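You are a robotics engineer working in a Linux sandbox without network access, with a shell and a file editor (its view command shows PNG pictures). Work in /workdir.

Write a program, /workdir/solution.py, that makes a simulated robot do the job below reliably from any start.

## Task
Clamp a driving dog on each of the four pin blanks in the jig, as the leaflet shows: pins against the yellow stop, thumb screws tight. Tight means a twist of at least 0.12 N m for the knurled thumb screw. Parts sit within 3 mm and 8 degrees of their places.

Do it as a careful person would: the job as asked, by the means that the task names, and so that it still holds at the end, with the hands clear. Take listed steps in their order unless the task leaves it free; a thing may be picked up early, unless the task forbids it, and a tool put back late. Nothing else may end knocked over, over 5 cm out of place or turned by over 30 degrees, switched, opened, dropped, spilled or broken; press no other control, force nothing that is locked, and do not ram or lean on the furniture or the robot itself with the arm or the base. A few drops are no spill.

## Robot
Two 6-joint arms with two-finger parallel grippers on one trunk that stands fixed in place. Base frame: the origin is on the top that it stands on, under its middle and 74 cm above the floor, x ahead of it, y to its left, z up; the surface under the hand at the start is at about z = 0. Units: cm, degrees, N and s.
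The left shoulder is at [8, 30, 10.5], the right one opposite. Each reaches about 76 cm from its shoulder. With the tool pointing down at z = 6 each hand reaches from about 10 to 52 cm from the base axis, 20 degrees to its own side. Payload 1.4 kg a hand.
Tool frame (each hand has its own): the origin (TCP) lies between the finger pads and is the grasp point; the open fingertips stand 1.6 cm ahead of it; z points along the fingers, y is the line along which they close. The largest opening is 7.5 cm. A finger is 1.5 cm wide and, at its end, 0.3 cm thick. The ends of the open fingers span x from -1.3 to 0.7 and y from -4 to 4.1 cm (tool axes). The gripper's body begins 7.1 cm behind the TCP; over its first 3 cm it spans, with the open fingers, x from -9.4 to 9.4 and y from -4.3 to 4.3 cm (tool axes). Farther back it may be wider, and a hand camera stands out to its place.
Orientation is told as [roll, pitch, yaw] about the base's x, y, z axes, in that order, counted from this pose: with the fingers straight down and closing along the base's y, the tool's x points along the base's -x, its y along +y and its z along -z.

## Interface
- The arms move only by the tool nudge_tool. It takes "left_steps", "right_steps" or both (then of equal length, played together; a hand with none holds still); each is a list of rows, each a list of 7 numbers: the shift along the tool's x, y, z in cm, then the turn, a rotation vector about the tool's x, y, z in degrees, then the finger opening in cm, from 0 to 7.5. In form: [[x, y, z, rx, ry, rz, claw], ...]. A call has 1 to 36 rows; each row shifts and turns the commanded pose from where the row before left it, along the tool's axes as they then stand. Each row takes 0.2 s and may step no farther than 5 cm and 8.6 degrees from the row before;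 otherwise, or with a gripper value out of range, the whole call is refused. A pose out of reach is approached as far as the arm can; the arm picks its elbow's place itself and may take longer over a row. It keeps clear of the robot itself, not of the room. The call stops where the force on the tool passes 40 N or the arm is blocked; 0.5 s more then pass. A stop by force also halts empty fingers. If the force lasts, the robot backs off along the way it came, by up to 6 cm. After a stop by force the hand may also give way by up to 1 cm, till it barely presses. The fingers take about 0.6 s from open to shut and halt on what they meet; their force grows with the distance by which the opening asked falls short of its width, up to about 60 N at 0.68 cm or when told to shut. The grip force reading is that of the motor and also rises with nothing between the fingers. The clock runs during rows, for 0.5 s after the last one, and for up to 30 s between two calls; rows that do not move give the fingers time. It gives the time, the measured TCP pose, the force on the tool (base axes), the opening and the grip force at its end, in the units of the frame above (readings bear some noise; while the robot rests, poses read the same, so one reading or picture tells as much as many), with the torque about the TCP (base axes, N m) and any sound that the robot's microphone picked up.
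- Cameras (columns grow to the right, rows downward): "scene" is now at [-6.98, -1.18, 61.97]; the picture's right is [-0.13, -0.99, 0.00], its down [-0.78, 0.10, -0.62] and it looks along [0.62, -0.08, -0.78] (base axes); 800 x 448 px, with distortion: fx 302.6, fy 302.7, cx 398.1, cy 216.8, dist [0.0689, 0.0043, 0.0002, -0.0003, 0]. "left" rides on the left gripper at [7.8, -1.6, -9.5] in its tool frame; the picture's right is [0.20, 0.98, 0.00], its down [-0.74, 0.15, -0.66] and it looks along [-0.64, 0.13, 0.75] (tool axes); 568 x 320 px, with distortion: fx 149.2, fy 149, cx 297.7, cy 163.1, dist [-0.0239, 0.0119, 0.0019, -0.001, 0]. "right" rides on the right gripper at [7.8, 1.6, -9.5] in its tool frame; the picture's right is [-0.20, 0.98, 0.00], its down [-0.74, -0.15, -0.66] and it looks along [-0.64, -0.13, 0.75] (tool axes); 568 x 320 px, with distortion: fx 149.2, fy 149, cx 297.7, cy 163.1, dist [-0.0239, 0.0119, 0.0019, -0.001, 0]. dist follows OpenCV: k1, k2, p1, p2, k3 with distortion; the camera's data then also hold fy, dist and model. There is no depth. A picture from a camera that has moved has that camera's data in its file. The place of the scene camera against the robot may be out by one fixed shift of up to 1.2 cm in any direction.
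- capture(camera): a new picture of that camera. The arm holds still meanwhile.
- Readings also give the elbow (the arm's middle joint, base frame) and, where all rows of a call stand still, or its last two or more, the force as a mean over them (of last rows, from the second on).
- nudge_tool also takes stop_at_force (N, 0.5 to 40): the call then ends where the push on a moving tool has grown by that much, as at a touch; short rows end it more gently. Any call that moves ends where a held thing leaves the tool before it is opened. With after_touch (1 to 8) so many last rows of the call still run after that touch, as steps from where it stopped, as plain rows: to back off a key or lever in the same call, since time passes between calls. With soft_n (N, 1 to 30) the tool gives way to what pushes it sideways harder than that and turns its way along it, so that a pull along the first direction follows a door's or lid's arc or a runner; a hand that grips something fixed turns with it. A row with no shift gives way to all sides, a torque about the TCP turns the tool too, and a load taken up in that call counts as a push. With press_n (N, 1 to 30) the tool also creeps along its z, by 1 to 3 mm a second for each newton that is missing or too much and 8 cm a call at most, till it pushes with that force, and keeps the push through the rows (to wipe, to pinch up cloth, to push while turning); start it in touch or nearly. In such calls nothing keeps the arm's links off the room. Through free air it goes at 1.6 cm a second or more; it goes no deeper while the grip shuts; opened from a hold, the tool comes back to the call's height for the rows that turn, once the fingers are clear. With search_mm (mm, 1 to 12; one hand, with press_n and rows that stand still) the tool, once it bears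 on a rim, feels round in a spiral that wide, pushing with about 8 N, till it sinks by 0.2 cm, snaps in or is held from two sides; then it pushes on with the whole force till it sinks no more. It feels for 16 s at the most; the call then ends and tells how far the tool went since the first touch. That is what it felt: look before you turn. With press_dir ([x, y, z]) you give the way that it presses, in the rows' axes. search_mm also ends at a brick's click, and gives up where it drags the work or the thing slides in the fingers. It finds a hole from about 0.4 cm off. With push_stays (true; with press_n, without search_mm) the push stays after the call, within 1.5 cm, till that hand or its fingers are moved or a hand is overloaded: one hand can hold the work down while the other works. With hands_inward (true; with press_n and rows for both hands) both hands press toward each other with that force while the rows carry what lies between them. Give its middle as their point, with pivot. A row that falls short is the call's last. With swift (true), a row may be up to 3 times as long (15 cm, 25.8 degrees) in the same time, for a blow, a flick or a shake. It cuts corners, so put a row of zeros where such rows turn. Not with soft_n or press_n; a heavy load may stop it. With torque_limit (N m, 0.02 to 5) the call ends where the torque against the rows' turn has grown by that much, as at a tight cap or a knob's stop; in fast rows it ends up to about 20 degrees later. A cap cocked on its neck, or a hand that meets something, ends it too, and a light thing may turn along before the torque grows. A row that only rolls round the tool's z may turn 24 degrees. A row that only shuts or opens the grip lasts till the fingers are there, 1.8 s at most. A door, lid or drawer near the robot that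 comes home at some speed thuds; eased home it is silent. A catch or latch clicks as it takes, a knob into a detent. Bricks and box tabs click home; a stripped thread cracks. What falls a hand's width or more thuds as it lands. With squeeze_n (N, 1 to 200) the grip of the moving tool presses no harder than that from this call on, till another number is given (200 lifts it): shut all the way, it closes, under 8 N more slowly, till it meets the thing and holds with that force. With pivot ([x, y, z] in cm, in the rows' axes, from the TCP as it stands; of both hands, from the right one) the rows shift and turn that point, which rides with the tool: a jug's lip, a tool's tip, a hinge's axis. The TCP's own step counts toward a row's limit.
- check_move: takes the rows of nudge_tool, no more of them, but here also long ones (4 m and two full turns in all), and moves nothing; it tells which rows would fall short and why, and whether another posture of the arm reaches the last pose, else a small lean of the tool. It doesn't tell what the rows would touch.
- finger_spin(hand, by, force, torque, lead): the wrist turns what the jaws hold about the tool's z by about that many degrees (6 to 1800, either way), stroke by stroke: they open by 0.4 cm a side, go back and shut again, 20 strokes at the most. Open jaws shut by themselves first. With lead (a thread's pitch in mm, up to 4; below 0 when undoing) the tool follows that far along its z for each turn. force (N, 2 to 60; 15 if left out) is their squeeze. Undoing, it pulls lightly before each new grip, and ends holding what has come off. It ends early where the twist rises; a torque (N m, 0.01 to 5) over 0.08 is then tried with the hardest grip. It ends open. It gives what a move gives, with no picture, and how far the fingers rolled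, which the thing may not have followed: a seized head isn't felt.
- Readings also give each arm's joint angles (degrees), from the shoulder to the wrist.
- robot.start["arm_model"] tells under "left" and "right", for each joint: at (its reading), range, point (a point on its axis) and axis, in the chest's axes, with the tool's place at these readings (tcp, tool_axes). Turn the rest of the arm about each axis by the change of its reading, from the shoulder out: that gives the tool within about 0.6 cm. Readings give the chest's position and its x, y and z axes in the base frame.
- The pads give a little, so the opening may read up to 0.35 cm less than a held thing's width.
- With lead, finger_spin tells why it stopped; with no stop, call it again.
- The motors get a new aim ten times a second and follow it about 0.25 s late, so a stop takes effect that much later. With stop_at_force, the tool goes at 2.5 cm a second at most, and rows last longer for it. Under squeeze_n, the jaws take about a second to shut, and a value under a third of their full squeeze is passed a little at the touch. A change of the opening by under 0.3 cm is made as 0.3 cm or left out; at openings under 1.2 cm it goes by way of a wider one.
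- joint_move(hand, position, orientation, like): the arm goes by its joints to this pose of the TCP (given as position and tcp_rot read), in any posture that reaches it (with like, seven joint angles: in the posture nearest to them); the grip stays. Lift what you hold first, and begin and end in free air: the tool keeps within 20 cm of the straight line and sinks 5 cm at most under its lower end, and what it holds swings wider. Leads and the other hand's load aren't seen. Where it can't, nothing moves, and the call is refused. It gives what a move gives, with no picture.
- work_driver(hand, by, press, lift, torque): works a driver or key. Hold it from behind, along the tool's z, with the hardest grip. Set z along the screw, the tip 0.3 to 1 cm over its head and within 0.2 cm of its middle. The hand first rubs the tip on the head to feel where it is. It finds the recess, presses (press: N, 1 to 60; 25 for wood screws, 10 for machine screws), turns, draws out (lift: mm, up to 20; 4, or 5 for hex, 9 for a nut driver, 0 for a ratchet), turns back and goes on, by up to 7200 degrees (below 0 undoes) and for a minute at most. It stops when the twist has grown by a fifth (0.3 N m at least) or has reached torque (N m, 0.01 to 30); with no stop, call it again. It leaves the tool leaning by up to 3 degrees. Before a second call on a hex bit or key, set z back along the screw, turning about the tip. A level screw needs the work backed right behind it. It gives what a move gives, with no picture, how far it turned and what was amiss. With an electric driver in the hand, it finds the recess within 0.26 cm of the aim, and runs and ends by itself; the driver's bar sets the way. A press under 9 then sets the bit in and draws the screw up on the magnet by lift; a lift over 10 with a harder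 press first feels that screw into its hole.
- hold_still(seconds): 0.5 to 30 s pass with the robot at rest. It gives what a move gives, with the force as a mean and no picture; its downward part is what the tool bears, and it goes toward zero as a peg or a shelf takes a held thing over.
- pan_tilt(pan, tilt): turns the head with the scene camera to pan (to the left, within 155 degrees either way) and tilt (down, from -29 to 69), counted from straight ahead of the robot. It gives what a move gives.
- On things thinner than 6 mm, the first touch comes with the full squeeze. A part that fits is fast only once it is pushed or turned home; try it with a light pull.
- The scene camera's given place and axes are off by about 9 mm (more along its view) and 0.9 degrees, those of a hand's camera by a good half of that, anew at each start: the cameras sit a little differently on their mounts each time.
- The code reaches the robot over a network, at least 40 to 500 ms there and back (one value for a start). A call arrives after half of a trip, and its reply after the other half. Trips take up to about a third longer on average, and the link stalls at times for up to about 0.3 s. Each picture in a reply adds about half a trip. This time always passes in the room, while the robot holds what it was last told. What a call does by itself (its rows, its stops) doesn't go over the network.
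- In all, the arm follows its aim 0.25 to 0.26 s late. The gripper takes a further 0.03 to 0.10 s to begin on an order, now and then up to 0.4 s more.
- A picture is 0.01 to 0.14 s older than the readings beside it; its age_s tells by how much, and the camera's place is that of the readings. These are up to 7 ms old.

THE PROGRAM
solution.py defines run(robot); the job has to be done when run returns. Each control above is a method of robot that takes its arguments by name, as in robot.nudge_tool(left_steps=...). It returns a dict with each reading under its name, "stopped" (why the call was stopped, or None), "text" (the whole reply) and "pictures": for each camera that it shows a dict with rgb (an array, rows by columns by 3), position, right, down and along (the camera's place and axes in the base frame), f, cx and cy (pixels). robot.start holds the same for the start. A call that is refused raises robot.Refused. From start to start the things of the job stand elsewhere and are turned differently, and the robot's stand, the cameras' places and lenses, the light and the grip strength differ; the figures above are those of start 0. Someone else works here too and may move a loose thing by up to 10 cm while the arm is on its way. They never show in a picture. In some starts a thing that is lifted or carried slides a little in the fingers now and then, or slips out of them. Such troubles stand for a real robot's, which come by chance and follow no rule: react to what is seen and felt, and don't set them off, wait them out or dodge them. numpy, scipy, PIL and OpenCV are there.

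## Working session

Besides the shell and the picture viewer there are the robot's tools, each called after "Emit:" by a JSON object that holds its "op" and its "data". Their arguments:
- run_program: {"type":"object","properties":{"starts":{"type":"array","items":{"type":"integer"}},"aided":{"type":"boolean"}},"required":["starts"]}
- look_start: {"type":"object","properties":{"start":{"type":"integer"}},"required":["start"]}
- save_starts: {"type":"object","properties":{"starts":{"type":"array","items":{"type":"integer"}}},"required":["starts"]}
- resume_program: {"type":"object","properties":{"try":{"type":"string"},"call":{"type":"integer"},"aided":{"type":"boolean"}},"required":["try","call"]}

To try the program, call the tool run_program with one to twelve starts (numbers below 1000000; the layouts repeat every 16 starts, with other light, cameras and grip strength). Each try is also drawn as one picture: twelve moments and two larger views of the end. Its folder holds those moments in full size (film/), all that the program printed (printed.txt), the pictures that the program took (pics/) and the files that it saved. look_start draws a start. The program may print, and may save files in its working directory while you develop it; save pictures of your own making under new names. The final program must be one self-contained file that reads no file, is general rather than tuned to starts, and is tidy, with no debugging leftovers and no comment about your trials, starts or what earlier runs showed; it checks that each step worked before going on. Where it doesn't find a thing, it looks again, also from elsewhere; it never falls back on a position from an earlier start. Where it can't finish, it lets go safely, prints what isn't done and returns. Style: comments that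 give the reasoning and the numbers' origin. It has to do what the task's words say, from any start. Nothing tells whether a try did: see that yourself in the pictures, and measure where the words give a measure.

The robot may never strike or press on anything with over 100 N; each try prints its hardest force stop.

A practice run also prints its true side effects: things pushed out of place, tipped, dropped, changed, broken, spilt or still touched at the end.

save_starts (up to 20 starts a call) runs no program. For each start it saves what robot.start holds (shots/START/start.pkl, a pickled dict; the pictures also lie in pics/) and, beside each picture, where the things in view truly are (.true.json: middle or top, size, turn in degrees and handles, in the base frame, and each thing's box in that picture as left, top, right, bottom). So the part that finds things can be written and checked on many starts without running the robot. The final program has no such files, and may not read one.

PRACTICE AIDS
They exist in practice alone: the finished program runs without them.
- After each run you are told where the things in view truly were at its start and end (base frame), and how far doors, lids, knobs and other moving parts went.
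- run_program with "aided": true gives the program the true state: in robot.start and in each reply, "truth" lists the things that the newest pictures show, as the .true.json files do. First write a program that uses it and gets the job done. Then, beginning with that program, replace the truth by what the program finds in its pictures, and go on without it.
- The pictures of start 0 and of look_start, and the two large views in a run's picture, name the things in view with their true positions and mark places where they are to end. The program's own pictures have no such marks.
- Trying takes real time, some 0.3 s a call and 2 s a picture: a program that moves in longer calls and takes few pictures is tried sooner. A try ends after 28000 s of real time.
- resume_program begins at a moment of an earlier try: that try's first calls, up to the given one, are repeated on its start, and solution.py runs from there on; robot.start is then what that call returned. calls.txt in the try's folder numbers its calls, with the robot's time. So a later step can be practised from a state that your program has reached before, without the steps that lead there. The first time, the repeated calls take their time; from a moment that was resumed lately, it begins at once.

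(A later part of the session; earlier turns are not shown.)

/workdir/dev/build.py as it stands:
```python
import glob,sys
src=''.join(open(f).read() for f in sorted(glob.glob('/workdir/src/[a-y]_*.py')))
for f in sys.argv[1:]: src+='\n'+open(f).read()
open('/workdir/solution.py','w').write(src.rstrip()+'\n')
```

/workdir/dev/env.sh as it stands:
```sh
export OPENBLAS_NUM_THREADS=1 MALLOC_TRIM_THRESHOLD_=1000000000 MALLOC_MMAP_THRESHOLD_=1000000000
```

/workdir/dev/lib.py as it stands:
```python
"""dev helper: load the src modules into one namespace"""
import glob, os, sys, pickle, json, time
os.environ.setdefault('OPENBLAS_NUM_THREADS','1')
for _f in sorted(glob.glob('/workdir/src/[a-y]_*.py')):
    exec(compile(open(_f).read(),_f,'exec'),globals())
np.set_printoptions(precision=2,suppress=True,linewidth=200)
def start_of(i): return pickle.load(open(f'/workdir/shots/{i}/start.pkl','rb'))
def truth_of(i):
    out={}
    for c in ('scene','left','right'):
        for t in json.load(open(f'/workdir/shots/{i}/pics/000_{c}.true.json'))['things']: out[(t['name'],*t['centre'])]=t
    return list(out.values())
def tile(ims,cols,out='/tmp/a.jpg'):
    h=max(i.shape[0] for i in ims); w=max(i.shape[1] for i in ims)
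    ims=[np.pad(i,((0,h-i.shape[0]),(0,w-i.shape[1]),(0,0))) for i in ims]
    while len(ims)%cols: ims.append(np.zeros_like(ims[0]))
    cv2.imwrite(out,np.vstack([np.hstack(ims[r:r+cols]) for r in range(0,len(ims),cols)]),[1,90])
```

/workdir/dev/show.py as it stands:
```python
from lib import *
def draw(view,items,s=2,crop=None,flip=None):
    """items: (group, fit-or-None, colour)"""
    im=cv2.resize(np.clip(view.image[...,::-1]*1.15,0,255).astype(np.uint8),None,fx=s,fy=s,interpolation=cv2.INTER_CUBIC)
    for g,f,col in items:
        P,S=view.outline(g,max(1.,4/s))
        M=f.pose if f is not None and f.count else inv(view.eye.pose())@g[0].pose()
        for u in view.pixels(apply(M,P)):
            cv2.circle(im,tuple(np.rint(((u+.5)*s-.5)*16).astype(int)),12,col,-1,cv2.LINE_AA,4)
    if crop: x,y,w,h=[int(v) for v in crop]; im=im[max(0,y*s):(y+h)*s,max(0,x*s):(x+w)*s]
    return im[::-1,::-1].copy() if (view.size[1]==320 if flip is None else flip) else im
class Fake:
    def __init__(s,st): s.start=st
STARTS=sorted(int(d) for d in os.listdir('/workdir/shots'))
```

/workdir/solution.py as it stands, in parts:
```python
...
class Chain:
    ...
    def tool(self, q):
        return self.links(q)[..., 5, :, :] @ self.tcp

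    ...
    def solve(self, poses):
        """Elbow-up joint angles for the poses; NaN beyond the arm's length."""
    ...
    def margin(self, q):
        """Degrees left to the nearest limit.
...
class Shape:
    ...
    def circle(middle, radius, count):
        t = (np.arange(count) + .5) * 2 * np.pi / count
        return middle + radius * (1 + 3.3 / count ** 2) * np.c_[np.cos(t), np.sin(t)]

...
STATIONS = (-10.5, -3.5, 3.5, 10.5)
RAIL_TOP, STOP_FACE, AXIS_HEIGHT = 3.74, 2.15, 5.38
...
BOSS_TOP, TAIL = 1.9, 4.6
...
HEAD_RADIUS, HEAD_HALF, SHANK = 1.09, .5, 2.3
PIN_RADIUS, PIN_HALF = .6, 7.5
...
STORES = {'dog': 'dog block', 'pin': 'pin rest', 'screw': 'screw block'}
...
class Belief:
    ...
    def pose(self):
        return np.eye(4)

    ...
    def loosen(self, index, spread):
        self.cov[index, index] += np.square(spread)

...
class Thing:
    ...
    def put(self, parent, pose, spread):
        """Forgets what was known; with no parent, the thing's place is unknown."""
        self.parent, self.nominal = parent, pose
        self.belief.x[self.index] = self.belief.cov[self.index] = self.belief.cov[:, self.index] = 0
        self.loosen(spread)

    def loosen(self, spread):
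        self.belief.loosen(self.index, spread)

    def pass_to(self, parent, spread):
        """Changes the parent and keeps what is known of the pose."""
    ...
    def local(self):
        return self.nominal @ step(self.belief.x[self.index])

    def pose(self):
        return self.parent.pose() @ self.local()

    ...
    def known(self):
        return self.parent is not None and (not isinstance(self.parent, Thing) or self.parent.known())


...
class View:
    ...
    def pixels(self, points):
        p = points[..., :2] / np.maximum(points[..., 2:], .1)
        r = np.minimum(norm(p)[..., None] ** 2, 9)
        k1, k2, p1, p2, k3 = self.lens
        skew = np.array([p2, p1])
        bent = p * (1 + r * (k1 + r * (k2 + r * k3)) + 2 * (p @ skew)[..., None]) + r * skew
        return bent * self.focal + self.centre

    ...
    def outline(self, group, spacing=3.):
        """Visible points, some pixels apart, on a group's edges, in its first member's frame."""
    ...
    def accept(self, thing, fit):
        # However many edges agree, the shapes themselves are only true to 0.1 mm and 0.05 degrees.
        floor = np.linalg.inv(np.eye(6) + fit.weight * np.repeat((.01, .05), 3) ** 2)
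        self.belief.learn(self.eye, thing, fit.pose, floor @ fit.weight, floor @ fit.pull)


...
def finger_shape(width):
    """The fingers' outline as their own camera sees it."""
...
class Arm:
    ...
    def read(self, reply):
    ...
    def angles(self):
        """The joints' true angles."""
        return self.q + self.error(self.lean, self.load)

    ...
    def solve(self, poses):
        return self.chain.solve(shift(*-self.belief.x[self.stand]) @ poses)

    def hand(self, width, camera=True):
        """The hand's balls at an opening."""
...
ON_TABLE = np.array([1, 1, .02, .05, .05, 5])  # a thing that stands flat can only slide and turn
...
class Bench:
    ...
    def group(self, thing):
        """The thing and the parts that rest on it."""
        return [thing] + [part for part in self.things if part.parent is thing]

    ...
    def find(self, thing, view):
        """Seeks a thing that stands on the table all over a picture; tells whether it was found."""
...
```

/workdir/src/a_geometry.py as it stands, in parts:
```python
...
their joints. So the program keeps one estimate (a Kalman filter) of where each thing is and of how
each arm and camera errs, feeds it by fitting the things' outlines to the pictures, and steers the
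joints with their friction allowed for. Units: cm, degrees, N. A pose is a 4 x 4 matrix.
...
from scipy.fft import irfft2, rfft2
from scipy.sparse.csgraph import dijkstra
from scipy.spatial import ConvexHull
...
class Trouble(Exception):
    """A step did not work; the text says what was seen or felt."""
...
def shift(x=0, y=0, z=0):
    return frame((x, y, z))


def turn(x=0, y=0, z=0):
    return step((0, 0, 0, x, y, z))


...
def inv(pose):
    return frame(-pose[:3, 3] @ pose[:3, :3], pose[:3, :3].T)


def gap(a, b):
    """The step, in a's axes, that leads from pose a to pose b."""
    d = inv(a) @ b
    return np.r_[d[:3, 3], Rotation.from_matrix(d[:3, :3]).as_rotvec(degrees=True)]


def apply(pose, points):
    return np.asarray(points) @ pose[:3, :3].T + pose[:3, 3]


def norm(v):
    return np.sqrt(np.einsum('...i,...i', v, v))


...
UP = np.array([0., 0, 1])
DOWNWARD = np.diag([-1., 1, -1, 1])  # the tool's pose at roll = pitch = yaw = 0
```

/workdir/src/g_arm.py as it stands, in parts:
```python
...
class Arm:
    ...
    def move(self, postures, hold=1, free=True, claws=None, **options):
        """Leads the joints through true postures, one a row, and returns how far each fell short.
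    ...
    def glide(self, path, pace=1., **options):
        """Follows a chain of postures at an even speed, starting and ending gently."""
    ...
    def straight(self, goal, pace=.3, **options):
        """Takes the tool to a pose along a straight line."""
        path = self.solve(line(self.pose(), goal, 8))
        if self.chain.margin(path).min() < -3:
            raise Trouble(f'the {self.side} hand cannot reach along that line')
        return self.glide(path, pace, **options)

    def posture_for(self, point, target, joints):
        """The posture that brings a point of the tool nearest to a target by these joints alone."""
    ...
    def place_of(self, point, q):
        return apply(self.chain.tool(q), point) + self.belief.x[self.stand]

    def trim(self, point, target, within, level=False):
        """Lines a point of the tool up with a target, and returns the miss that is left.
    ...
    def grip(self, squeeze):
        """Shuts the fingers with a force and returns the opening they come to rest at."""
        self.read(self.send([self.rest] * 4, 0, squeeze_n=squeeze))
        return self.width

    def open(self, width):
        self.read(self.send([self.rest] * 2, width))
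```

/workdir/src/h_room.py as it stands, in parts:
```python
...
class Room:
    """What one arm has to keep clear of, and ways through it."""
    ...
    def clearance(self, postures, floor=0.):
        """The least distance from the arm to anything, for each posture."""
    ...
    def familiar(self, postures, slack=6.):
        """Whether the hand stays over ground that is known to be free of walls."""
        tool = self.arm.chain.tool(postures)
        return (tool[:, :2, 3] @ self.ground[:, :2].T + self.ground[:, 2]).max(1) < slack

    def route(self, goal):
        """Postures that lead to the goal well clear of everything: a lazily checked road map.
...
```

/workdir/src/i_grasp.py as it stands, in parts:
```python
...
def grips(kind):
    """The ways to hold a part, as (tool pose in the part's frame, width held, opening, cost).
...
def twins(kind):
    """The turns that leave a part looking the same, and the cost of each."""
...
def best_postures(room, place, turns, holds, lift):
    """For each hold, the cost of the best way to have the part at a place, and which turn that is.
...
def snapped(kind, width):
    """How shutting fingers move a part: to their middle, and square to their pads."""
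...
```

```bash
cd /workdir && cat > src/k_eyes.py <<'E'
# ------------------------------------------------------------------------ looking and moving

GOOD = .5  # right outlines find edges at 0.6 to 0.9 of their points, wrong ones at under 0.45
SLIPPED = np.array([.4, .1, .4, 4, 10, 4])


class Worker(Bench):
    """Moves the arms about the bench and keeps the estimate true by looking."""

    def spot(self, view, thing, *spreads, group=None):
        """Fits a thing where it is believed to be or, if that fits better, moved by a spread."""
        cov, best = self.belief.cov, None
        for k, spread in enumerate((0, *spreads)):
            self.belief.cov = cov.copy()
            thing.loosen(spread)
            fit = view.fit(group or [thing])
            merit = fit.merit() - k * (3 + .05 * fit.count)
            if fit.quality > GOOD and (not best or merit > best[0]):
                best = merit, fit, self.belief.cov
            if fit.quality > .8:
                break
        self.belief.cov = best[2] if best else cov
        if best:
            view.accept(thing, best[1])
        return best and best[1]

    def look(self, arm, picture=None):
        """A view from a hand. Its fingers tell how its camera sits on it."""
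        view = self.view(arm, picture)
        if not arm.held:
            arm.fingers.shape = finger_shape(arm.width)
            self.spot(view, arm.fingers)
        return view

    def room(self, arm, **options):
        return Room(self, arm, max(arm.width, arm.claw), loaded=True, **options)

    def go(self, arm, posture):
        if self.arms[0].chain.margin(posture) < 0:
            raise Trouble(f'out of reach of the {arm.side} arm')
        arm.glide(self.room(arm).route(posture))

    def stand_off(self, arm, pose):
        """A posture back from a pose that is safe while the arm may still be 2 cm wrong."""
        poses = np.array([shift(z=up) @ pose @ shift(z=-back) for up in (0, 2, 4, 6) for back in (0, 2, 4, 6, 9)])
        postures = arm.solve(poses)
        postures = postures[arm.chain.margin(postures) > 3]
        away = norm(arm.chain.tool(postures)[:, :3, 3] - pose[:3, 3])
        return postures[np.argmax(np.minimum(self.room(arm).clearance(postures), 3.5) - away / 10)]

    def park(self, arm, places):
        """Folds an arm in and turns it away from the places where the other will work."""
        poses = np.array([shift(*arm.chain.base[:2]) @ turn(z=yaw) @ shift(reach, 0, height) @ turn(y=-lean) @ DOWNWARD
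                          for yaw in range(-100, 101, 10) for reach, height, lean in ((22, 17, 0), (27, 24, 25))])
        postures = np.r_[[arm.angles()], arm.solve(poses)]
        room = self.room(arm)
        postures = postures[(arm.chain.margin(postures) > 3) & room.familiar(postures)]
        apart = norm(arm.chain.tool(postures)[:, None, :2, 3] - np.array(places)[:, :2]).min(1)
        worth = np.minimum(apart, 36) - norm((postures - arm.angles()) * LEVERS) / 10
        best = postures[np.argmax(worth + 20 * np.minimum(room.clearance(postures, 3), 3.5))]
        if abs(best - arm.angles()).max() > 3:
            self.go(arm, best)

    def survey(self):
        start = self.robot.start['pictures']
        view = self.view(None, start['scene'])
        for thing in (self.jig, self.leaflet, *self.stores.values()):
            self.find(thing, view)
        for arm in self.arms:
            self.look(arm, start[arm.side])


E
cat > src/l_job.py <<'E'
# ----------------------------------------------------------------------------------- the job

# Where each part is brought to, at a station: the dog seated, the pin laid in the V blocks
# 4 mm short of its dog, the screw with its tip on the boss.
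DOG_HEIGHT = RAIL_TOP + 1.68
TARGETS = {'dog': shift(0, 0, DOG_HEIGHT), 'pin': shift(-1.1 - PIN_HALF, 0, AXIS_HEIGHT),
           'screw': shift(0, 0, DOG_HEIGHT + BOSS_TOP + SHANK)}
# how far a part must rise to be free of its store, and how far above its target it arrives
LIFTS = {'dog': (4.2, 5), 'pin': (3, 3), 'screw': (4, 2.5)}
SQUEEZE = 25


class Plan:
    """Which arm takes which part to which station, and how it holds it."""

    def __init__(self, arm, part, station, grip, twin):
        self.arm, self.part, self.station, self.twin = arm, part, station, twin
        self.hold, self.width, self.opening = twin @ grip[0], grip[1], grip[2]


class Job(Worker):
    def __init__(self, robot):
        super().__init__(robot)
        self.fitted = {kind: {} for kind in STORES}  # the part at each station

    def target(self, kind, station):
        return self.jig.pose() @ shift(y=station) @ TARGETS[kind]

    def costs(self, arm, kind, place, lift, skip=()):
        """The cost of each grip with a part at a place, and the twin that goes with it."""
        options, turns = grips(kind), twins(kind)
        cost, twin = np.zeros(len(options)), np.zeros(len(options), int)
        for opening in {option[2] for option in options}:
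            chosen = [k for k, option in enumerate(options) if option[2] == opening]
            holds = np.array([options[k][0] for k in chosen])
            room = Room(self, arm, opening, skip, alone=True)
            cost[chosen], twin[chosen] = best_postures(room, place, turns, holds, lift)
        return cost, twin

    def plan(self, kind):
        """Pairs the parts that are left with the open stations, and picks the pair to do next."""
        parts = [part for part in self.parts[kind] if part.known() and part not in self.fitted[kind].values()]
        stations = [y for y in STATIONS if y not in self.fitted[kind]]
        options = grips(kind)
        takes = [[self.costs(arm, kind, part.pose(), LIFTS[kind][0], [part]) for arm in self.arms] for part in parts]
        gives = [[self.costs(arm, kind, self.target(kind, y), LIFTS[kind][1]) for arm in self.arms] for y in stations]
        takes, gives = np.array(takes), np.array(gives)
        total = takes[:, None, :, 0] + gives[None, :, :, 0] + [option[3] for option in options]
        least = np.minimum(total.min((2, 3)), 99)
        # Hard stations come first, while there is room, and hard parts last, when there is room.
        i, j = min(zip(*linear_sum_assignment(least)),
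                   key=lambda p: least[p] + takes[p[0], :, 0].min() - 2 * min(gives[p[1], :, 0].min(), 20))
        if least[i, j] == 99:
            raise Trouble(f'no arm can bring a {kind} to an open station')
        side, k = np.unravel_index(total[i, j].argmin(), total.shape[2:])
        return Plan(self.arms[side], parts[i], stations[j], options[k], twins(kind)[int(takes[i, side, 1, k])][0])

    def see_part(self, arm, part):
        view, store = self.look(arm), part.parent
        if not self.spot(view, store, ON_TABLE / 3, ON_TABLE * 2, group=self.group(store)):
            raise Trouble(f'the {store.kind} is not where it was')
        if not self.spot(view, part):
            raise Trouble(f'the {part.kind} is not where it was')

    def take(self, plan):
        arm, part = plan.arm, plan.part

        def grasp(back):
            return part.pose() @ plan.hold @ shift(z=-back)

        arm.open(plan.opening)
        self.go(arm, self.stand_off(arm, grasp(BACK)))
        self.see_part(arm, part)
        self.go(arm, arm.solve(grasp(BACK)))
        self.see_part(arm, part)
        arm.straight(grasp(1.5))
        self.see_part(arm, part)
        arm.straight(grasp(0), .15)
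        arm.trim(np.zeros(3), grasp(0)[:3, 3], .1, level=True)
        width = arm.grip(SQUEEZE)
        store = part.parent
        if not -.4 < width - plan.width < .15:
            raise Trouble(f'the fingers shut to {width} cm on a {part.kind}')
        part.pass_to(arm, (.03, .03, .03, .5, .5, .5), snapped(part.kind, plan.width))
        arm.held = part
        arm.straight(shift(z=LIFTS[part.kind][0]) @ arm.pose(), .2)
        store.loosen(ON_TABLE * (.1, .1, 0, 0, 0, .1))

    def see_held(self, arm):
        view = self.look(arm)
        self.spot(view, self.jig)
        if not self.spot(view, arm.held, SLIPPED / 4, SLIPPED):
            raise Trouble(f'the {arm.held.kind} is not seen in the hand')
        return view

    def bring(self, plan):
        """Carries the part to above its station, and returns the turn that it is to have there."""
        arm, part, kind = plan.arm, plan.part, plan.part.kind
        turns = [(t @ inv(plan.twin), cost) for t, cost in twins(kind)]
        room = Room(self, arm, plan.opening)
        cost, k = best_postures(room, self.target(kind, plan.station), turns, plan.hold[None], LIFTS[kind][1])
        twin = turns[k[0]][0]

        def above():
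            return shift(z=LIFTS[kind][1]) @ self.target(kind, plan.station) @ twin @ inv(part.local())

        self.go(arm, self.stand_off(arm, above()))
        self.see_held(arm)
        self.go(arm, arm.solve(above()))
        self.see_held(arm)
        return twin

    def enter(self, arm, tip, mouth, engaged):
        """Sinks the held part's tip into a hole by the shoulder alone; tells whether it went in."""
        part = arm.held
        q = arm.solve(engaged() @ inv(part.local()))
        point = apply(part.local(), tip)
        rate = (arm.place_of(point, q + (0, 1, 0, 0, 0, 0)) - arm.place_of(point, q))[2]
        q[1] += .55 / rate
        arm.glide([q], .25)
        for _ in range(4):
            self.see_held(arm)
            before = arm.q
            arm.trim(apply(part.local(), tip), mouth(), .035)
            if abs(arm.q - before).max() < .05:
                break
        point = apply(part.local(), tip)
        goal = arm.posture_for(point, mouth() - .6 * UP, [1])
        arm.move(np.linspace(arm.angles(), goal, 5)[1:], hold=2, free=False)
        return mouth()[2] - arm.place_of(point, arm.angles())[2]

    def let_go(self, plan, seat, spread):
        arm, part = plan.arm, plan.part
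        arm.open(plan.opening)
        arm.held = None
        part.put(self.jig, shift(y=plan.station) @ seat, spread)
        arm.straight(arm.pose() @ shift(z=-BACK))

    def fit_dog(self, plan):
        arm, dog = plan.arm, plan.part
        self.take(plan)
        twin = self.bring(plan)
        hole = (0, plan.station, RAIL_TOP)
        for _ in range(5):
            depth = self.enter(arm, (0, 0, -TAIL), lambda: apply(self.jig.pose(), hole),
                               lambda: self.jig.pose() @ shift(*hole) @ shift(z=TAIL) @ twin)
            if depth > .3:
                break
        else:
            raise Trouble("the dog's tail does not find its hole")
        arm.straight(shift(z=.15) @ self.target('dog', plan.station) @ twin @ inv(dog.local()), .15, free=False)
        self.let_go(plan, TARGETS['dog'], (.04, .04, .02, 1.5, 1, 1.5))
        view = self.look(arm)
        self.spot(view, self.jig)
        if not self.spot(view, dog):
            raise Trouble('the dog is not seen in its place')
        self.fitted['dog'][plan.station] = dog


E
sed -i 's/^from scipy.sparse.csgraph import dijkstra/from scipy.optimize import linear_sum_assignment\nfrom scipy.sparse.csgraph import dijkstra/' src/a_geometry.py
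cat > dev/dbg.py <<'E'

# ---- dev hooks
import pickle, time, traceback, os
np.set_printoptions(precision=2,suppress=True,linewidth=200)
_LOG=open('log.txt','w')
def log(*a): print(*a,file=_LOG,flush=True)
_N=[0]; _CUR={}
def _wrap(cls,name,after=None,before=None):
    f=getattr(cls,name)
    def g(self,*a,**k):
        if before: before(self,*a,**k)
        r=f(self,*a,**k)
        if after: after(self,r,*a,**k)
        return r
    setattr(cls,name,g)
def _flush():
    if 'im' in _CUR:
        cv2.imwrite(_CUR['name'],_CUR['im'][::-1,::-1] if _CUR['flip'] else _CUR['im'],[1,85]); _CUR.clear()
def _view(self,v,arm=None,picture=None):
    _flush(); _N[0]+=1
    s=3 if arm else 2
    _CUR.update(s=s,name=f'v{_N[0]:03d}.jpg',flip=bool(arm),im=cv2.resize(np.clip(v.image[...,::-1]*1.15,0,255).astype(np.uint8),None,fx=s,fy=s,interpolation=cv2.INTER_CUBIC))
    log(f'-- view {_N[0]} {arm.side if arm else "scene"} call {_CALLS[0]}', arm.pose()[:3,3] if arm else '')
_wrap(Bench,'view',_view)
def _paint(view,group,col):
    if 'im' not in _CUR: return
    P,S=view.outline(group,2.5); M=inv(view.eye.pose())@group[0].pose(); s=_CUR['s']
    for u in view.pixels(apply(M,P)):
        cv2.circle(_CUR['im'],tuple(np.rint(((u+.5)*s-.5)*16).astype(int)),13,col,-1,cv2.LINE_AA,4)
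_spot=Worker.spot
def spot(self,view,thing,*spreads,group=None,**k):
    was=inv(view.eye.pose())@thing.pose()
    r=_spot(self,view,thing,*spreads,group=group,**k)
    now=inv(view.eye.pose())@thing.pose()
    if r: log(f'   {thing.kind} q={r.quality:.2f} n={r.count} s={r.surprise:.1f} moved',gap(was,now))
    else:
        f=view.fit(group or [thing]); log(f'   {thing.kind} NOT SEEN q={f.quality:.2f} n={f.count} s={f.surprise:.1f}')
    _paint(view,group or [thing],(0,255,0) if r else (0,0,255))
    return r
Worker.spot=spot
_wrap(Bench,'find',lambda s,r,t,v:log('   find',t.kind,r,t.pose()[:2,3] if t.known() else '',np.degrees(np.arctan2(*t.pose()[1::-1,0])).round(1) if t.known() else ''))
_wrap(Arm,'move',lambda s,r,p,*a,**k:log(f'      move {s.side} n={len(p)} short',r,'q',s.q.round(1),'lead',s.lead.ravel()) )
_wrap(Arm,'trim',lambda s,r,*a,**k:log(f'   trim left {r:.3f}'))
_wrap(Arm,'grip',lambda s,r,*a,**k:log(f'   grip {r}'))
_wrap(Job,'enter',lambda s,r,*a,**k:log(f'   ENTER depth {r:.2f}'))
_wrap(Job,'plan',lambda s,r,*a,**k:log(f'PLAN {r.part.kind} {s.parts[r.part.kind].index(r.part)} -> {r.station} {r.arm.side} w={r.width} hold',r.hold[:3,3],'z',(r.part.pose()@r.hold)[:3,2]))
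_CALLS=[0]
class Spy:
    def __init__(s,r): s.__dict__['r']=r
    def __getattr__(s,n):
        f=getattr(s.r,n)
        if n in('start','Refused'): return f
        def g(**k):
            _CALLS[0]+=1; r=f(**k)
            if r.get('stopped'): log('STOPPED',r['stopped'])
            t=[l for l in r.get('text','').split('\n') if l and not l.startswith(('clock','left_','right_','chest','head pan'))]
            if t and n!='capture': log('   TEXT',' | '.join(t)[:400])
            s.__dict__['last']=r
            return r
        return g
def save(job,name):
    r=job.robot; job.robot=None
    for a in job.arms: a.robot=None
    try: pickle.dump(_state(job),open(name,'wb'))
    finally:
        job.robot=r
        for a in job.arms: a.robot=r
    log('SAVED',name,'call',_CALLS[0])
def _state(job):
    things=[job.overhead.parent,job.overhead]+job.things+[t for a in job.arms for t in (a.eye,a.fingers)]
    objs=[job.belief]+job.arms+things
    ref=lambda o: None if o is None else [k for k,x in enumerate(objs) if x is o][0]
    return dict(start={k:v for k,v in job._start.items()},x=job.belief.x,cov=job.belief.cov,things=[(ref(t.parent),t.nominal) for t in things],
        arms=[{**{k:v for k,v in a.__dict__.items() if isinstance(v,(np.ndarray,float,int))},'held':ref(a.held)} for a in job.arms],
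        fitted={k:{y:ref(p) for y,p in d.items()} for k,d in job.fitted.items()},calls=_CALLS[0])
def restore(robot,st):
    class F: start=st['start']
    job=Job(F); job.robot=robot; job._start=st['start']
    things=[job.overhead.parent,job.overhead]+job.things+[t for a in job.arms for t in (a.eye,a.fingers)]
    objs=[job.belief]+job.arms+things
    job.belief.x,job.belief.cov=st['x'],st['cov']
    for t,(p,n) in zip(things,st['things']): t.parent,t.nominal=None if p is None else objs[p],n
    for a,d in zip(job.arms,st['arms']):
        a.__dict__.update(d); a.robot=robot; a.held=None if d['held'] is None else objs[d['held']]
    job.fitted={k:{y:objs[p] for y,p in d.items()} for k,d in st['fitted'].items()}
    _CALLS[0]=st['calls']
    return job
def guarded(f):
    def run(robot):
        t=time.time()
        try: f(Spy(robot))
        except Exception: log(traceback.format_exc()); print(traceback.format_exc()[-400:])
        _flush(); print('calls',_CALLS[0],'views',_N[0],'real',round(time.time()-t),'cpu',round(time.process_time()))
    return run
E
cat > dev/x2.py <<'E'
@guarded
def run(robot):
    job=Job(robot); job._start=robot.start
    job.survey()
    for k in range(4):
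        plan=job.plan('dog')
        job.fit_dog(plan)
    save(job,'dogs.pkl')
E
. dev/env.sh; python dev/build.py dev/dbg.py dev/x2.py && cd /tmp && python -c "exec(open('/workdir/solution.py').read())"
```

```text
(no output)
```

Emit:
{"op": "run_program", "data": {"starts": [4]}}

```text
start 4: the program ran to its end; ended at 192 s after 100 calls; force stops 0; side effects: none; picture: runs/010_start4/film.png
truly, at the start (base frame, cm): tailed driving dog middle [33.3, -41.8, 3.7], turned -67.0 degrees; plain pin blank middle [31.5, 31.6, 2.6], turned -73.0 degrees; tailed driving dog middle [35.8, -47.7, 3.7], turned -67.0 degrees; plain pin blank middle [32.8, 27.6, 2.6], turned -73.0 degrees; tailed driving dog middle [39.2, -39.4, 3.7], turned -67.0 degrees; plain pin blank middle [34.0, 23.6, 2.6], turned -73.0 degrees; tailed driving dog middle [41.7, -45.3, 3.7], turned -67.0 degrees; plain pin blank middle [35.2, 19.6, 2.6], turned -73.0 degrees; knurled thumb screw middle [19.1, -38.8, 1.8], turned -80.0 degrees; knurled thumb screw middle [20.0, -43.9, 1.8], turned -80.0 degrees; knurled thumb screw middle [24.2, -37.9, 1.8], turned -80.0 degrees; knurled thumb screw middle [25.1, -43.0, 1.8], turned -80.0 degrees; pin rest middle [33.4, 25.6, 1.4], turned -73.0 degrees; screw block middle [22.1, -40.9, 0.9], turned -80.0 degrees; dog block middle [37.5, -43.5, 1.4], turned -67.0 degrees; brown crate middle [67.0, 35.5, 5.2], turned -87.0 degrees
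truly, at the end (base frame, cm): tailed driving dog middle [35.4, -27.5, 4.3], turned -89.0 degrees; plain pin blank middle [31.5, 31.6, 2.6], turned -73.0 degrees; tailed driving dog middle [35.4, -20.5, 4.3], turned 90.0 degrees; plain pin blank middle [32.8, 27.6, 2.6], turned -73.0 degrees; tailed driving dog middle [35.4, -6.5, 4.3], turned 90.0 degrees; plain pin blank middle [34.0, 23.6, 2.6], turned -73.0 degrees; tailed driving dog middle [35.4, -13.5, 4.3], turned 90.0 degrees; plain pin blank middle [35.2, 19.6, 2.6], turned -73.0 degrees; knurled thumb screw middle [24.2, -37.9, 1.8], turned -80.0 degrees; pin rest middle [33.4, 25.6, 1.4], turned -73.0 degrees; leaflet middle [56.3, -13.4, 13.3], turned -91.0 degrees; brown crate middle [67.0, 35.5, 5.2], turned -87.0 degrees; dog block middle [37.5, -43.5, 1.4], turned -67.0 degrees; screw block middle [22.1, -40.9, 0.9], turned -80.0 degrees
calls 100 views 34 real 164 cpu 31
```

```bash
cd /workdir/runs/010_start4 && head -75 log.txt | cut -c1-200; grep -E "ENTER|PLAN|trim|grip|NOT|TEXT" log.txt | cut -c1-200
```

```text
-- view 1 scene call 0 
   find jig True [ 35.38 -16.48] 0.8
   find leaflet True [ 57.49 -12.77] -90.2
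   find dog block True [ 37.95 -42.91] 113.3
   find pin rest True [32.97 26.08] 107.7
   find screw block True [ 22.5  -40.24] 10.7
-- view 2 left call 0 [39.71 29.44 11.75]
   fingers q=0.93 n=99 s=1.3 moved [ 0.11  0.21  0.35 -0.    0.39  0.06]
-- view 3 right call 0 [ 15.81 -53.84  12.48]
   fingers q=0.96 n=100 s=10.4 moved [-0.73 -0.44  1.15  0.26  0.01 -0.13]
PLAN dog 2 -> 10.5 right w=1.38 hold [-0.   -0.35  1.16] z [ 0.05 -0.12 -0.99]
   TEXT right joints allow a turn about the tool's z of: [190.0, -60.0]
   TEXT right joints allow a turn about the tool's z of: [60.0, -180.0]
      move right n=11 short [-0.21 -0.04 -0.14  0.18 -0.02  0.2 ] q [-15.2  16.3  84.9  74.   95.9  50.8] lead [-0.45 -1.05 -1.12 -0.86 -0.7  -0.7   0.34  1.03  1.05  0.95  0.69  0.8 ]
-- view 4 right call 3 [ 39.1  -37.31  12.52]
   fingers q=0.94 n=38 s=0.3 moved [-0.01  0.01  0.01  0.04 -0.07  0.13]
   dog block q=0.75 n=253 s=1.5 moved [-0.46  0.83  0.02  1.34  0.25  0.61]
   dog q=0.73 n=57 s=0.1 moved [-0.01  0.01 -0.   -0.23  0.09  0.29]
   TEXT right joints allow a turn about the tool's z of: [70.0, -170.0]
      move right n=2 short [ 0.07 -0.21 -0.14 -0.41 -0.11 -0.21] q [-16.7  17.3  88.6  70.9  96.6  49.1] lead [-0.41 -1.05 -1.12 -1.07 -0.7  -0.81  0.34  0.93  0.98  0.95  0.63  0.8 ]
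-- view 5 right call 5 [ 38.99 -38.05  10.45]
   fingers q=0.93 n=38 s=0.1 moved [-0.    0.    0.    0.01 -0.05  0.03]
   dog block q=0.79 n=244 s=0.5 moved [-0.04  0.01 -0.    0.1   0.09 -0.05]
   dog q=0.81 n=59 s=0.2 moved [-0.01 -0.   -0.    0.05  0.03  0.03]
   TEXT right joints allow a turn about the tool's z of: [70.0, -170.0]
      move right n=4 short [-0.01 -0.11  0.1  -0.05  0.02  0.03] q [-17.1  18.3  93.8  64.   96.4  48.4] lead [-0.42 -1.05 -1.12 -1.09 -0.69 -0.79  0.34  0.87  1.03  0.95  0.63  0.8 ]
-- view 6 right call 7 [ 39.39 -38.45   7.63]
   fingers q=0.94 n=38 s=0.1 moved [-0.    0.    0.   -0.   -0.03  0.02]
   dog block q=0.74 n=270 s=1.1 moved [-0.03  0.02  0.02  0.04  0.1  -0.04]
   dog q=0.61 n=67 s=0.5 moved [-0.    0.01  0.   -0.01  0.12 -0.59]
   TEXT right joints allow a turn about the tool's z of: [70.0, -170.0]
      move right n=4 short [ 0.11  0.11 -0.07  0.02  0.   -0.16] q [-17.5  18.8  96.4  60.7  96.3  49. ] lead [-0.37 -1.05 -1.12 -1.08 -0.69 -0.79  0.34  0.93  1.    0.95  0.63  0.72]
   trim left 0.029
   TEXT right joints allow a turn about the tool's z of: [70.0, -170.0]
   grip 1.36
   TEXT right joints allow a turn about the tool's z of: [70.0, -170.0]
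      move right n=6 short [-0.   -0.43 -0.22 -0.01 -0.   -0.  ] q [-17.4  18.1  88.3  70.   96.4  49. ] lead [-0.37 -1.27 -1.23 -1.08 -0.69 -0.79  0.34  0.93  1.    0.95  0.63  0.72]
   TEXT right joints allow a turn about the tool's z of: [30.0, -60.0]
      move right n=24 short [-0.02  0.21 -0.26 -0.11  0.23 -0.13] q [ 40.9  26.4  64.   85.9  85.1 -50.3] lead [-0.37 -1.27 -1.36 -1.08 -0.57 -0.86  0.33  1.03  1.    0.89  0.63  0.72]
-- view 7 right call 12 [35.39 -6.86 15.63]
   jig q=0.77 n=713 s=42.8 moved [-0.06 -0.01  0.18  0.6   0.89  0.02]
   dog q=0.76 n=47 s=0.5 moved [ 0.    0.01 -0.01  0.52 -0.18 -0.08]
   TEXT right joints allow a turn about the tool's z of: [180.0, -60.0]
      move right n=2 short [ 0.11 -0.01  0.23 -0.19  0.01  0.32] q [ 40.2  26.2  72.7  77.6  84.8 -50.8] lead [-0.31 -1.27 -1.36 -1.18 -0.57 -0.69  0.33  1.03  1.12  0.89  0.63  0.72]
-- view 8 right call 14 [36.01 -6.42 11.72]
   jig q=0.81 n=802 s=11.4 moved [-0.04  0.03  0.09  0.02  0.08  0.02]
   dog q=0.70 n=47 s=0.2 moved [ 0.   -0.   -0.01  0.06 -0.11 -0.05]
   TEXT right joints allow a turn about the tool's z of: [170.0, -60.0]
      move right n=3 short [ 0.05 -0.56 -0.22  0.13  0.03 -0.04] q [ 40.5  25.8  77.7  72.9  84.7 -50.3] lead [-0.31 -1.52 -1.36 -1.11 -0.55 -0.69  0.36  1.03  1.01  0.89  0.63  0.7 ]
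-- view 9 right call 16 [35.89 -6.38  9.76]
   jig q=0.80 n=856 s=19.2 moved [ 0.    0.03  0.08  0.03 -0.03  0.01]
   dog q=0.68 n=47 s=0.0 moved [-0.    0.   -0.    0.06  0.01 -0.02]
   TEXT right joints allow a turn about the tool's z of: [170.0, -60.0]
      move right n=1 short [-0.   -0.    0.   -0.05 -0.06 -0.  ] q [ 40.5  25.8  77.7  72.9  84.6 -50.3] lead [-0.31 -1.52 -1.36 -1.2  -0.64 -0.69  0.36  1.03  1.01  0.89  0.63  0.7 ]
   trim left 0.034
   TEXT right joints allow a turn about the tool's z of: [170.0, -60.0]
      move right n=4 short [ 0.    0.01  0.    0.    0.   -0.  ] q [ 40.5  27.   77.6  72.8  84.5 -50.3] lead [-0.31 -1.52 -1.36 -1.2  -0.64 -0.69  0.36  1.03  1.01  0.89  0.63  0.7 ]
   ENTER depth 0.57
   TEXT right joints allow a turn about the tool's z of: [170.0, -60.0]
      move right n=5 short [ 0.03 -0.16  0.19 -0.22  0.13 -0.  ] q [ 40.6  26.8  82.8  67.3  84.7 -50.2] lead [-0.31 -1.52 -1.36 -1.2  -0.64 -0.69  0.36  1.03  1.01  0.89  0.63  0.7 ]
   TEXT right joints allow a turn about the tool's z of: [170.0, -60.0]
   TEXT right joints allow a turn about the tool's z of: [180.0, -60.0]
      move right n=5 short [-0.01  0.26  0.19  0.13  0.08  0.13] q [ 39.7  25.5  73.9  76.9  84.6 -51.2] lead [-0.32 -1.39 -1.27 -1.2  -0.6  -0.63  0.36  1.03  1.01  0.96  0.63  0.7 ]
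-- view 10 right call 22 [36.06 -6.8  11.51]
   fingers q=1.00 n=38 s=0.1 moved [-0.   -0.   -0.    0.02  0.01 -0.01]
   jig q=0.80 n=799 s=2.5 moved [-0.02 -0.03 -0.02 -0.01  0.08 -0.01]
   dog q=0.56 n=60 s=0.3 moved [ 0.01 -0.01 -0.    0.21 -0.16 -0.35]
PLAN dog 1 -> -3.5 right w=1.38 hold [-0.   -0.35  1.16] z [ 0.05 -0.12 -0.99]
   TEXT right joints allow a turn about the tool's z of: [180.0, -60.0]
   TEXT right joints allow a turn about the tool's z of: [80.0, -160.0]
      move right n=24 short [ 0.01 -0.21  0.05  0.31 -0.24  0.1 ] q [-30.7  17.5  83.1  74.5  95.4  35.6] lead [-0.31 -1.49 -1.27 -1.04 -0.6  -0.63  0.36  1.03  1.03  0.96  0.51  0.75]
-- view 11 right call 25 [ 36.31 -46.24  12.48]
   fingers q=0.99 n=38 s=0.1 moved [-0.   -0.   -0.    0.02  0.01 -0.  ]
   dog block q=0.82 n=362 s=11.5 moved [-0.03  0.18 -0.14  0.26 -0.01 -0.05]
   dog q=0.74 n=58 s=0.1 moved [-0.01 -0.   -0.01  0.03  0.16  0.3 ]
PLAN dog 2 -> 10.5 right w=1.38 hold [-0.   -0.35  1.16] z [ 0.05 -0.12 -0.99]
   TEXT right joints allow a turn about the tool's z of: [190.0, -60.0]
   TEXT right joints allow a turn about the tool's z of: [60.0, -180.0]
   TEXT right joints allow a turn about the tool's z of: [70.0, -170.0]
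   TEXT right joints allow a turn about the tool's z of: [70.0, -170.0]
   TEXT right joints allow a turn about the tool's z of: [70.0, -170.0]
   trim left 0.029
   TEXT right joints allow a turn about the tool's z of: [70.0, -170.0]
   grip 1.36
   TEXT right joints allow a turn about the tool's z of: [70.0, -170.0]
   TEXT right joints allow a turn about the tool's z of: [30.0, -60.0]
   TEXT right joints allow a turn about the tool's z of: [180.0, -60.0]
   TEXT right joints allow a turn about the tool's z of: [170.0, -60.0]
   TEXT right joints allow a turn about the tool's z of: [170.0, -60.0]
   trim left 0.034
   TEXT right joints allow a turn about the tool's z of: [170.0, -60.0]
   ENTER depth 0.57
   TEXT right joints allow a turn about the tool's z of: [170.0, -60.0]
   TEXT right joints allow a turn about the tool's z of: [170.0, -60.0]
   TEXT right joints allow a turn about the tool's z of: [180.0, -60.0]
PLAN dog 1 -> -3.5 right w=1.38 hold [-0.   -0.35  1.16] z [ 0.05 -0.12 -0.99]
   TEXT right joints allow a turn about the tool's z of: [180.0, -60.0]
   TEXT right joints allow a turn about the tool's z of: [80.0, -160.0]
   TEXT right joints allow a turn about the tool's z of: [80.0, -160.0]
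   TEXT right joints allow a turn about the tool's z of: [80.0, -160.0]
   TEXT right joints allow a turn about the tool's z of: [80.0, -160.0]
   trim left 0.063
   TEXT right joints allow a turn about the tool's z of: [80.0, -160.0]
   grip 1.36
   TEXT right joints allow a turn about the tool's z of: [80.0, -160.0]
   TEXT right joints allow a turn about the tool's z of: [200.0, -40.0]
   TEXT right joints allow a turn about the tool's z of: [200.0, -40.0]
   TEXT right joints allow a turn about the tool's z of: [200.0, -40.0]
   TEXT right joints allow a turn about the tool's z of: [200.0, -40.0]
   TEXT right joints allow a turn about the tool's z of: [200.0, -40.0]
   trim left 0.017
   trim left 0.002
   TEXT right joints allow a turn about the tool's z of: [200.0, -40.0]
   ENTER depth 0.70
   TEXT right joints allow a turn about the tool's z of: [200.0, -40.0]
   TEXT right joints allow a turn about the tool's z of: [200.0, -40.0]
   TEXT right joints allow a turn about the tool's z of: [200.0, -40.0]
PLAN dog 3 -> -10.5 right w=1.38 hold [-0.  -0.2  1.2] z [ 0. -0. -1.]
   TEXT right joints allow a turn about the tool's z of: [200.0, -40.0]
   TEXT right joints allow a turn about the tool's z of: [80.0, -170.0]
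   TEXT right joints allow a turn about the tool's z of: [80.0, -160.0]
   TEXT right joints allow a turn about the tool's z of: [80.0, -170.0]
   TEXT right joints allow a turn about the tool's z of: [80.0, -170.0]
   trim left 0.096
   TEXT right joints allow a turn about the tool's z of: [80.0, -170.0]
   grip 1.4
   TEXT right joints allow a turn about the tool's z of: [80.0, -170.0]
   TEXT right joints allow a turn about the tool's z of: [30.0, -220.0]
   TEXT right joints allow a turn about the tool's z of: [30.0, -220.0]
   TEXT right joints allow a turn about the tool's z of: [30.0, -220.0]
   TEXT right joints allow a turn about the tool's z of: [30.0, -220.0]
   TEXT right joints allow a turn about the tool's z of: [30.0, -220.0]
   TEXT right joints allow a turn about the tool's z of: [30.0, -220.0]
   TEXT right joints allow a turn about the tool's z of: [30.0, -220.0]
   trim left 0.031
   trim left 0.027
   TEXT right joints allow a turn about the tool's z of: [30.0, -220.0]
   ENTER depth 0.60
   TEXT right joints allow a turn about the tool's z of: [30.0, -220.0]
   TEXT right joints allow a turn about the tool's z of: [30.0, -220.0]
   TEXT right joints allow a turn about the tool's z of: [30.0, -220.0]
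PLAN dog 0 -> 3.5 right w=1.38 hold [-0.   -0.35  1.16] z [ 0.05 -0.12 -0.99]
   TEXT right joints allow a turn about the tool's z of: [30.0, -220.0]
   TEXT right joints allow a turn about the tool's z of: [70.0, -170.0]
   TEXT right joints allow a turn about the tool's z of: [70.0, -170.0]
   TEXT right joints allow a turn about the tool's z of: [70.0, -170.0]
   TEXT right joints allow a turn about the tool's z of: [70.0, -170.0]
   TEXT right joints allow a turn about the tool's z of: [70.0, -170.0]
   trim left 0.011
   TEXT right joints allow a turn about the tool's z of: [70.0, -170.0]
   grip 1.36
   TEXT right joints allow a turn about the tool's z of: [70.0, -170.0]
   TEXT right joints allow a turn about the tool's z of: [190.0, -50.0]
   TEXT right joints allow a turn about the tool's z of: [190.0, -50.0]
   TEXT right joints allow a turn about the tool's z of: [190.0, -50.0]
   TEXT right joints allow a turn about the tool's z of: [190.0, -50.0]
   TEXT right joints allow a turn about the tool's z of: [190.0, -50.0]
   TEXT right joints allow a turn about the tool's z of: [190.0, -50.0]
   TEXT right joints allow a turn about the tool's z of: [190.0, -50.0]
   TEXT right joints allow a turn about the tool's z of: [190.0, -50.0]
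   trim left 0.012
   trim left 0.001
   TEXT right joints allow a turn about the tool's z of: [190.0, -50.0]
   ENTER depth 0.49
   TEXT right joints allow a turn about the tool's z of: [190.0, -50.0]
   TEXT right joints allow a turn about the tool's z of: [190.0, -50.0]
   TEXT right joints allow a turn about the tool's z of: [190.0, -50.0]
```

View /workdir/runs/010_start4/v009.jpg

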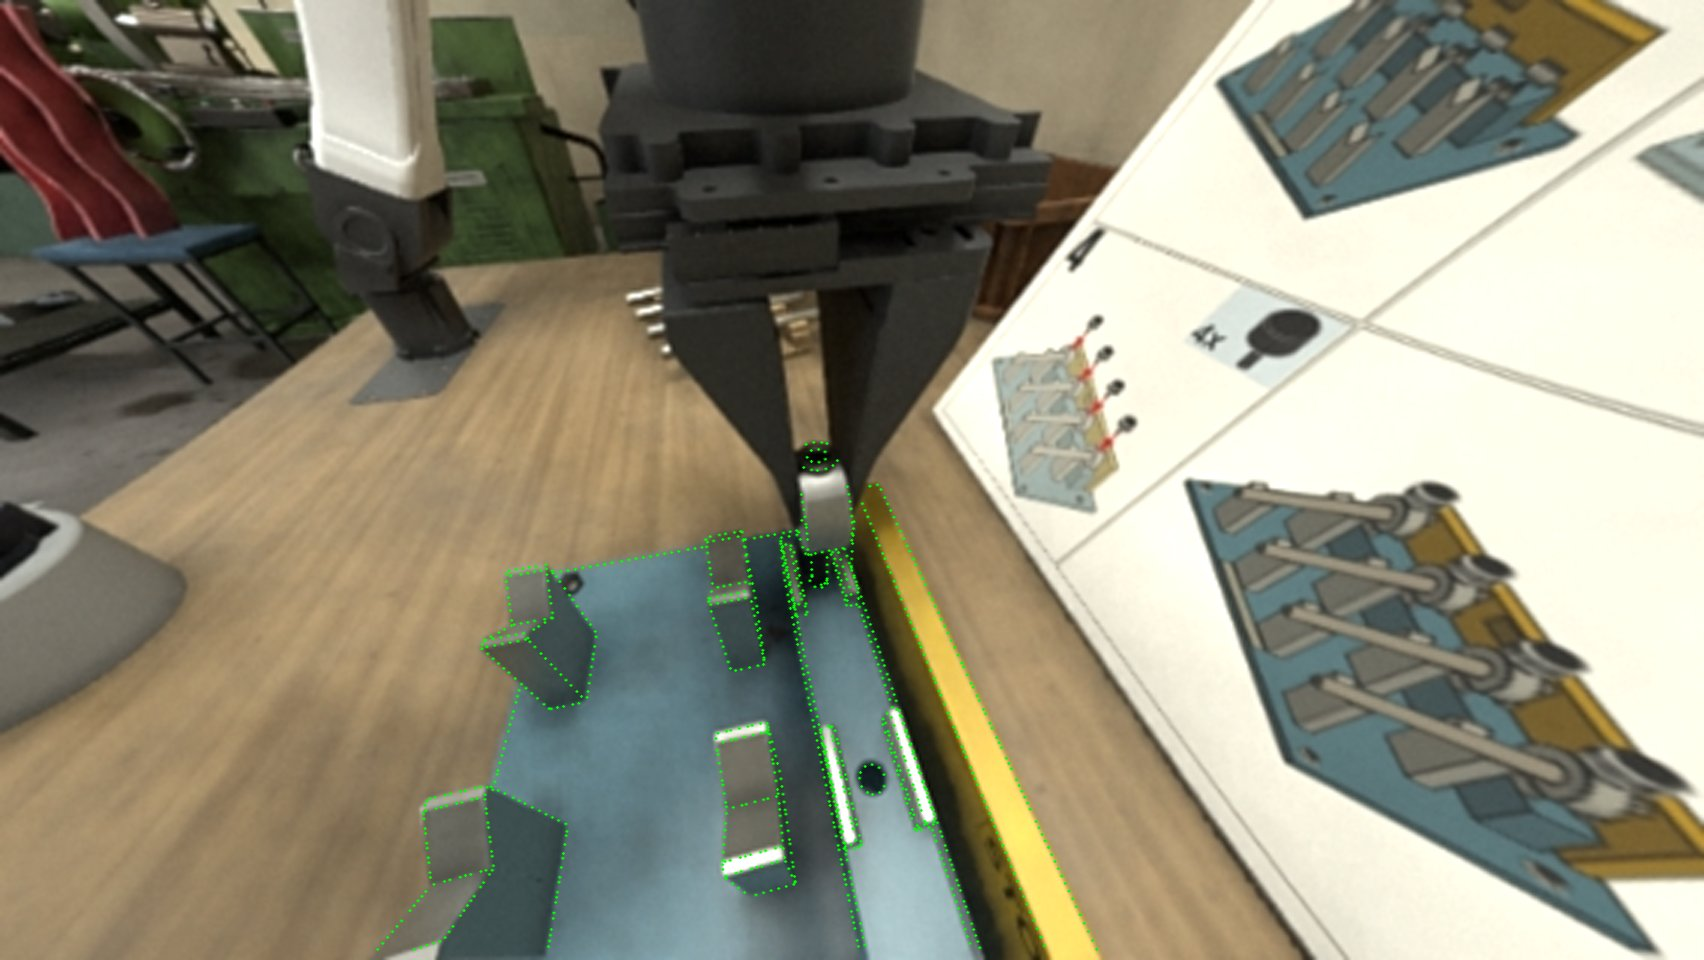

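```bash
cd /workdir && . dev/env.sh && sed -i "s/('clock','left_','right_','chest','head pan')/('clock','left_','right_','chest','head pan','left joints allow','right joints allow')/" dev/dbg.py && cat > dev/post.py <<'E'
from show import *
_o=open
def open_(p,*a): return _o('/tmp/log.txt',*a) if p=='log.txt' else _o(p,*a)
exec(compile(_o('/workdir/dev/dbg.py').read().replace("open('log.txt','w')","sys.stdout"),'dbg','exec'),globals())
def pic(run,name):
    d=json.load(open(f'/workdir/runs/{run}/pics/{name}.json')); d['rgb']=cv2.imread(f'/workdir/runs/{run}/pics/{name}.png')[...,::-1]
    return d
def load(run,name):
    st=pickle.load(open(f'/workdir/runs/{run}/{name}','rb')); return restore(None,st)
E
ls runs/010_start4/pics | tail -4; cat runs/010_start4/pics/100_right.json; cd dev; python - <<'E'
from post import *
j=load('010_start4','dogs.pkl'); a=j.arms[1]
p=pic('010_start4','100_right')
if 'f' not in p: print(p.keys())
v=j.view(a,p)
print(j.jig.pose()[:3,3])
for y,d in j.fitted['dog'].items():
    d.loosen([.0,.0,.3,0,0,0]); f=v.fit([d]); 
    if f.count: v.accept(d,f); print(y,f.quality,f.count,gap(shift(y=y),d.local()))
im=draw(v,[([j.jig],None,(0,255,0))]+[([d],None,(0,0,255)) for d in j.fitted['dog'].values()],6,(200,0,200,200))
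cv2.imwrite('/tmp/a.jpg',im)
E
```

```text
118_right.json
118_right.png
124_right.json
124_right.pngcat: runs/010_start4/pics/100_right.json: No such file or directory
Traceback (most recent call last):
  File "<stdin>", line 3, in <module>
  File "/workdir/dev/post.py", line 6, in pic
    d=json.load(open(f'/workdir/runs/{run}/pics/{name}.json')); d['rgb']=cv2.imread(f'/workdir/runs/{run}/pics/{name}.png')[...,::-1]
                ~~~~^^^^^^^^^^^^^^^^^^^^^^^^^^^^^^^^^^^^^^^^^
FileNotFoundError: [Errno 2] No such file or directory: '/workdir/runs/010_start4/pics/100_right.json'
```

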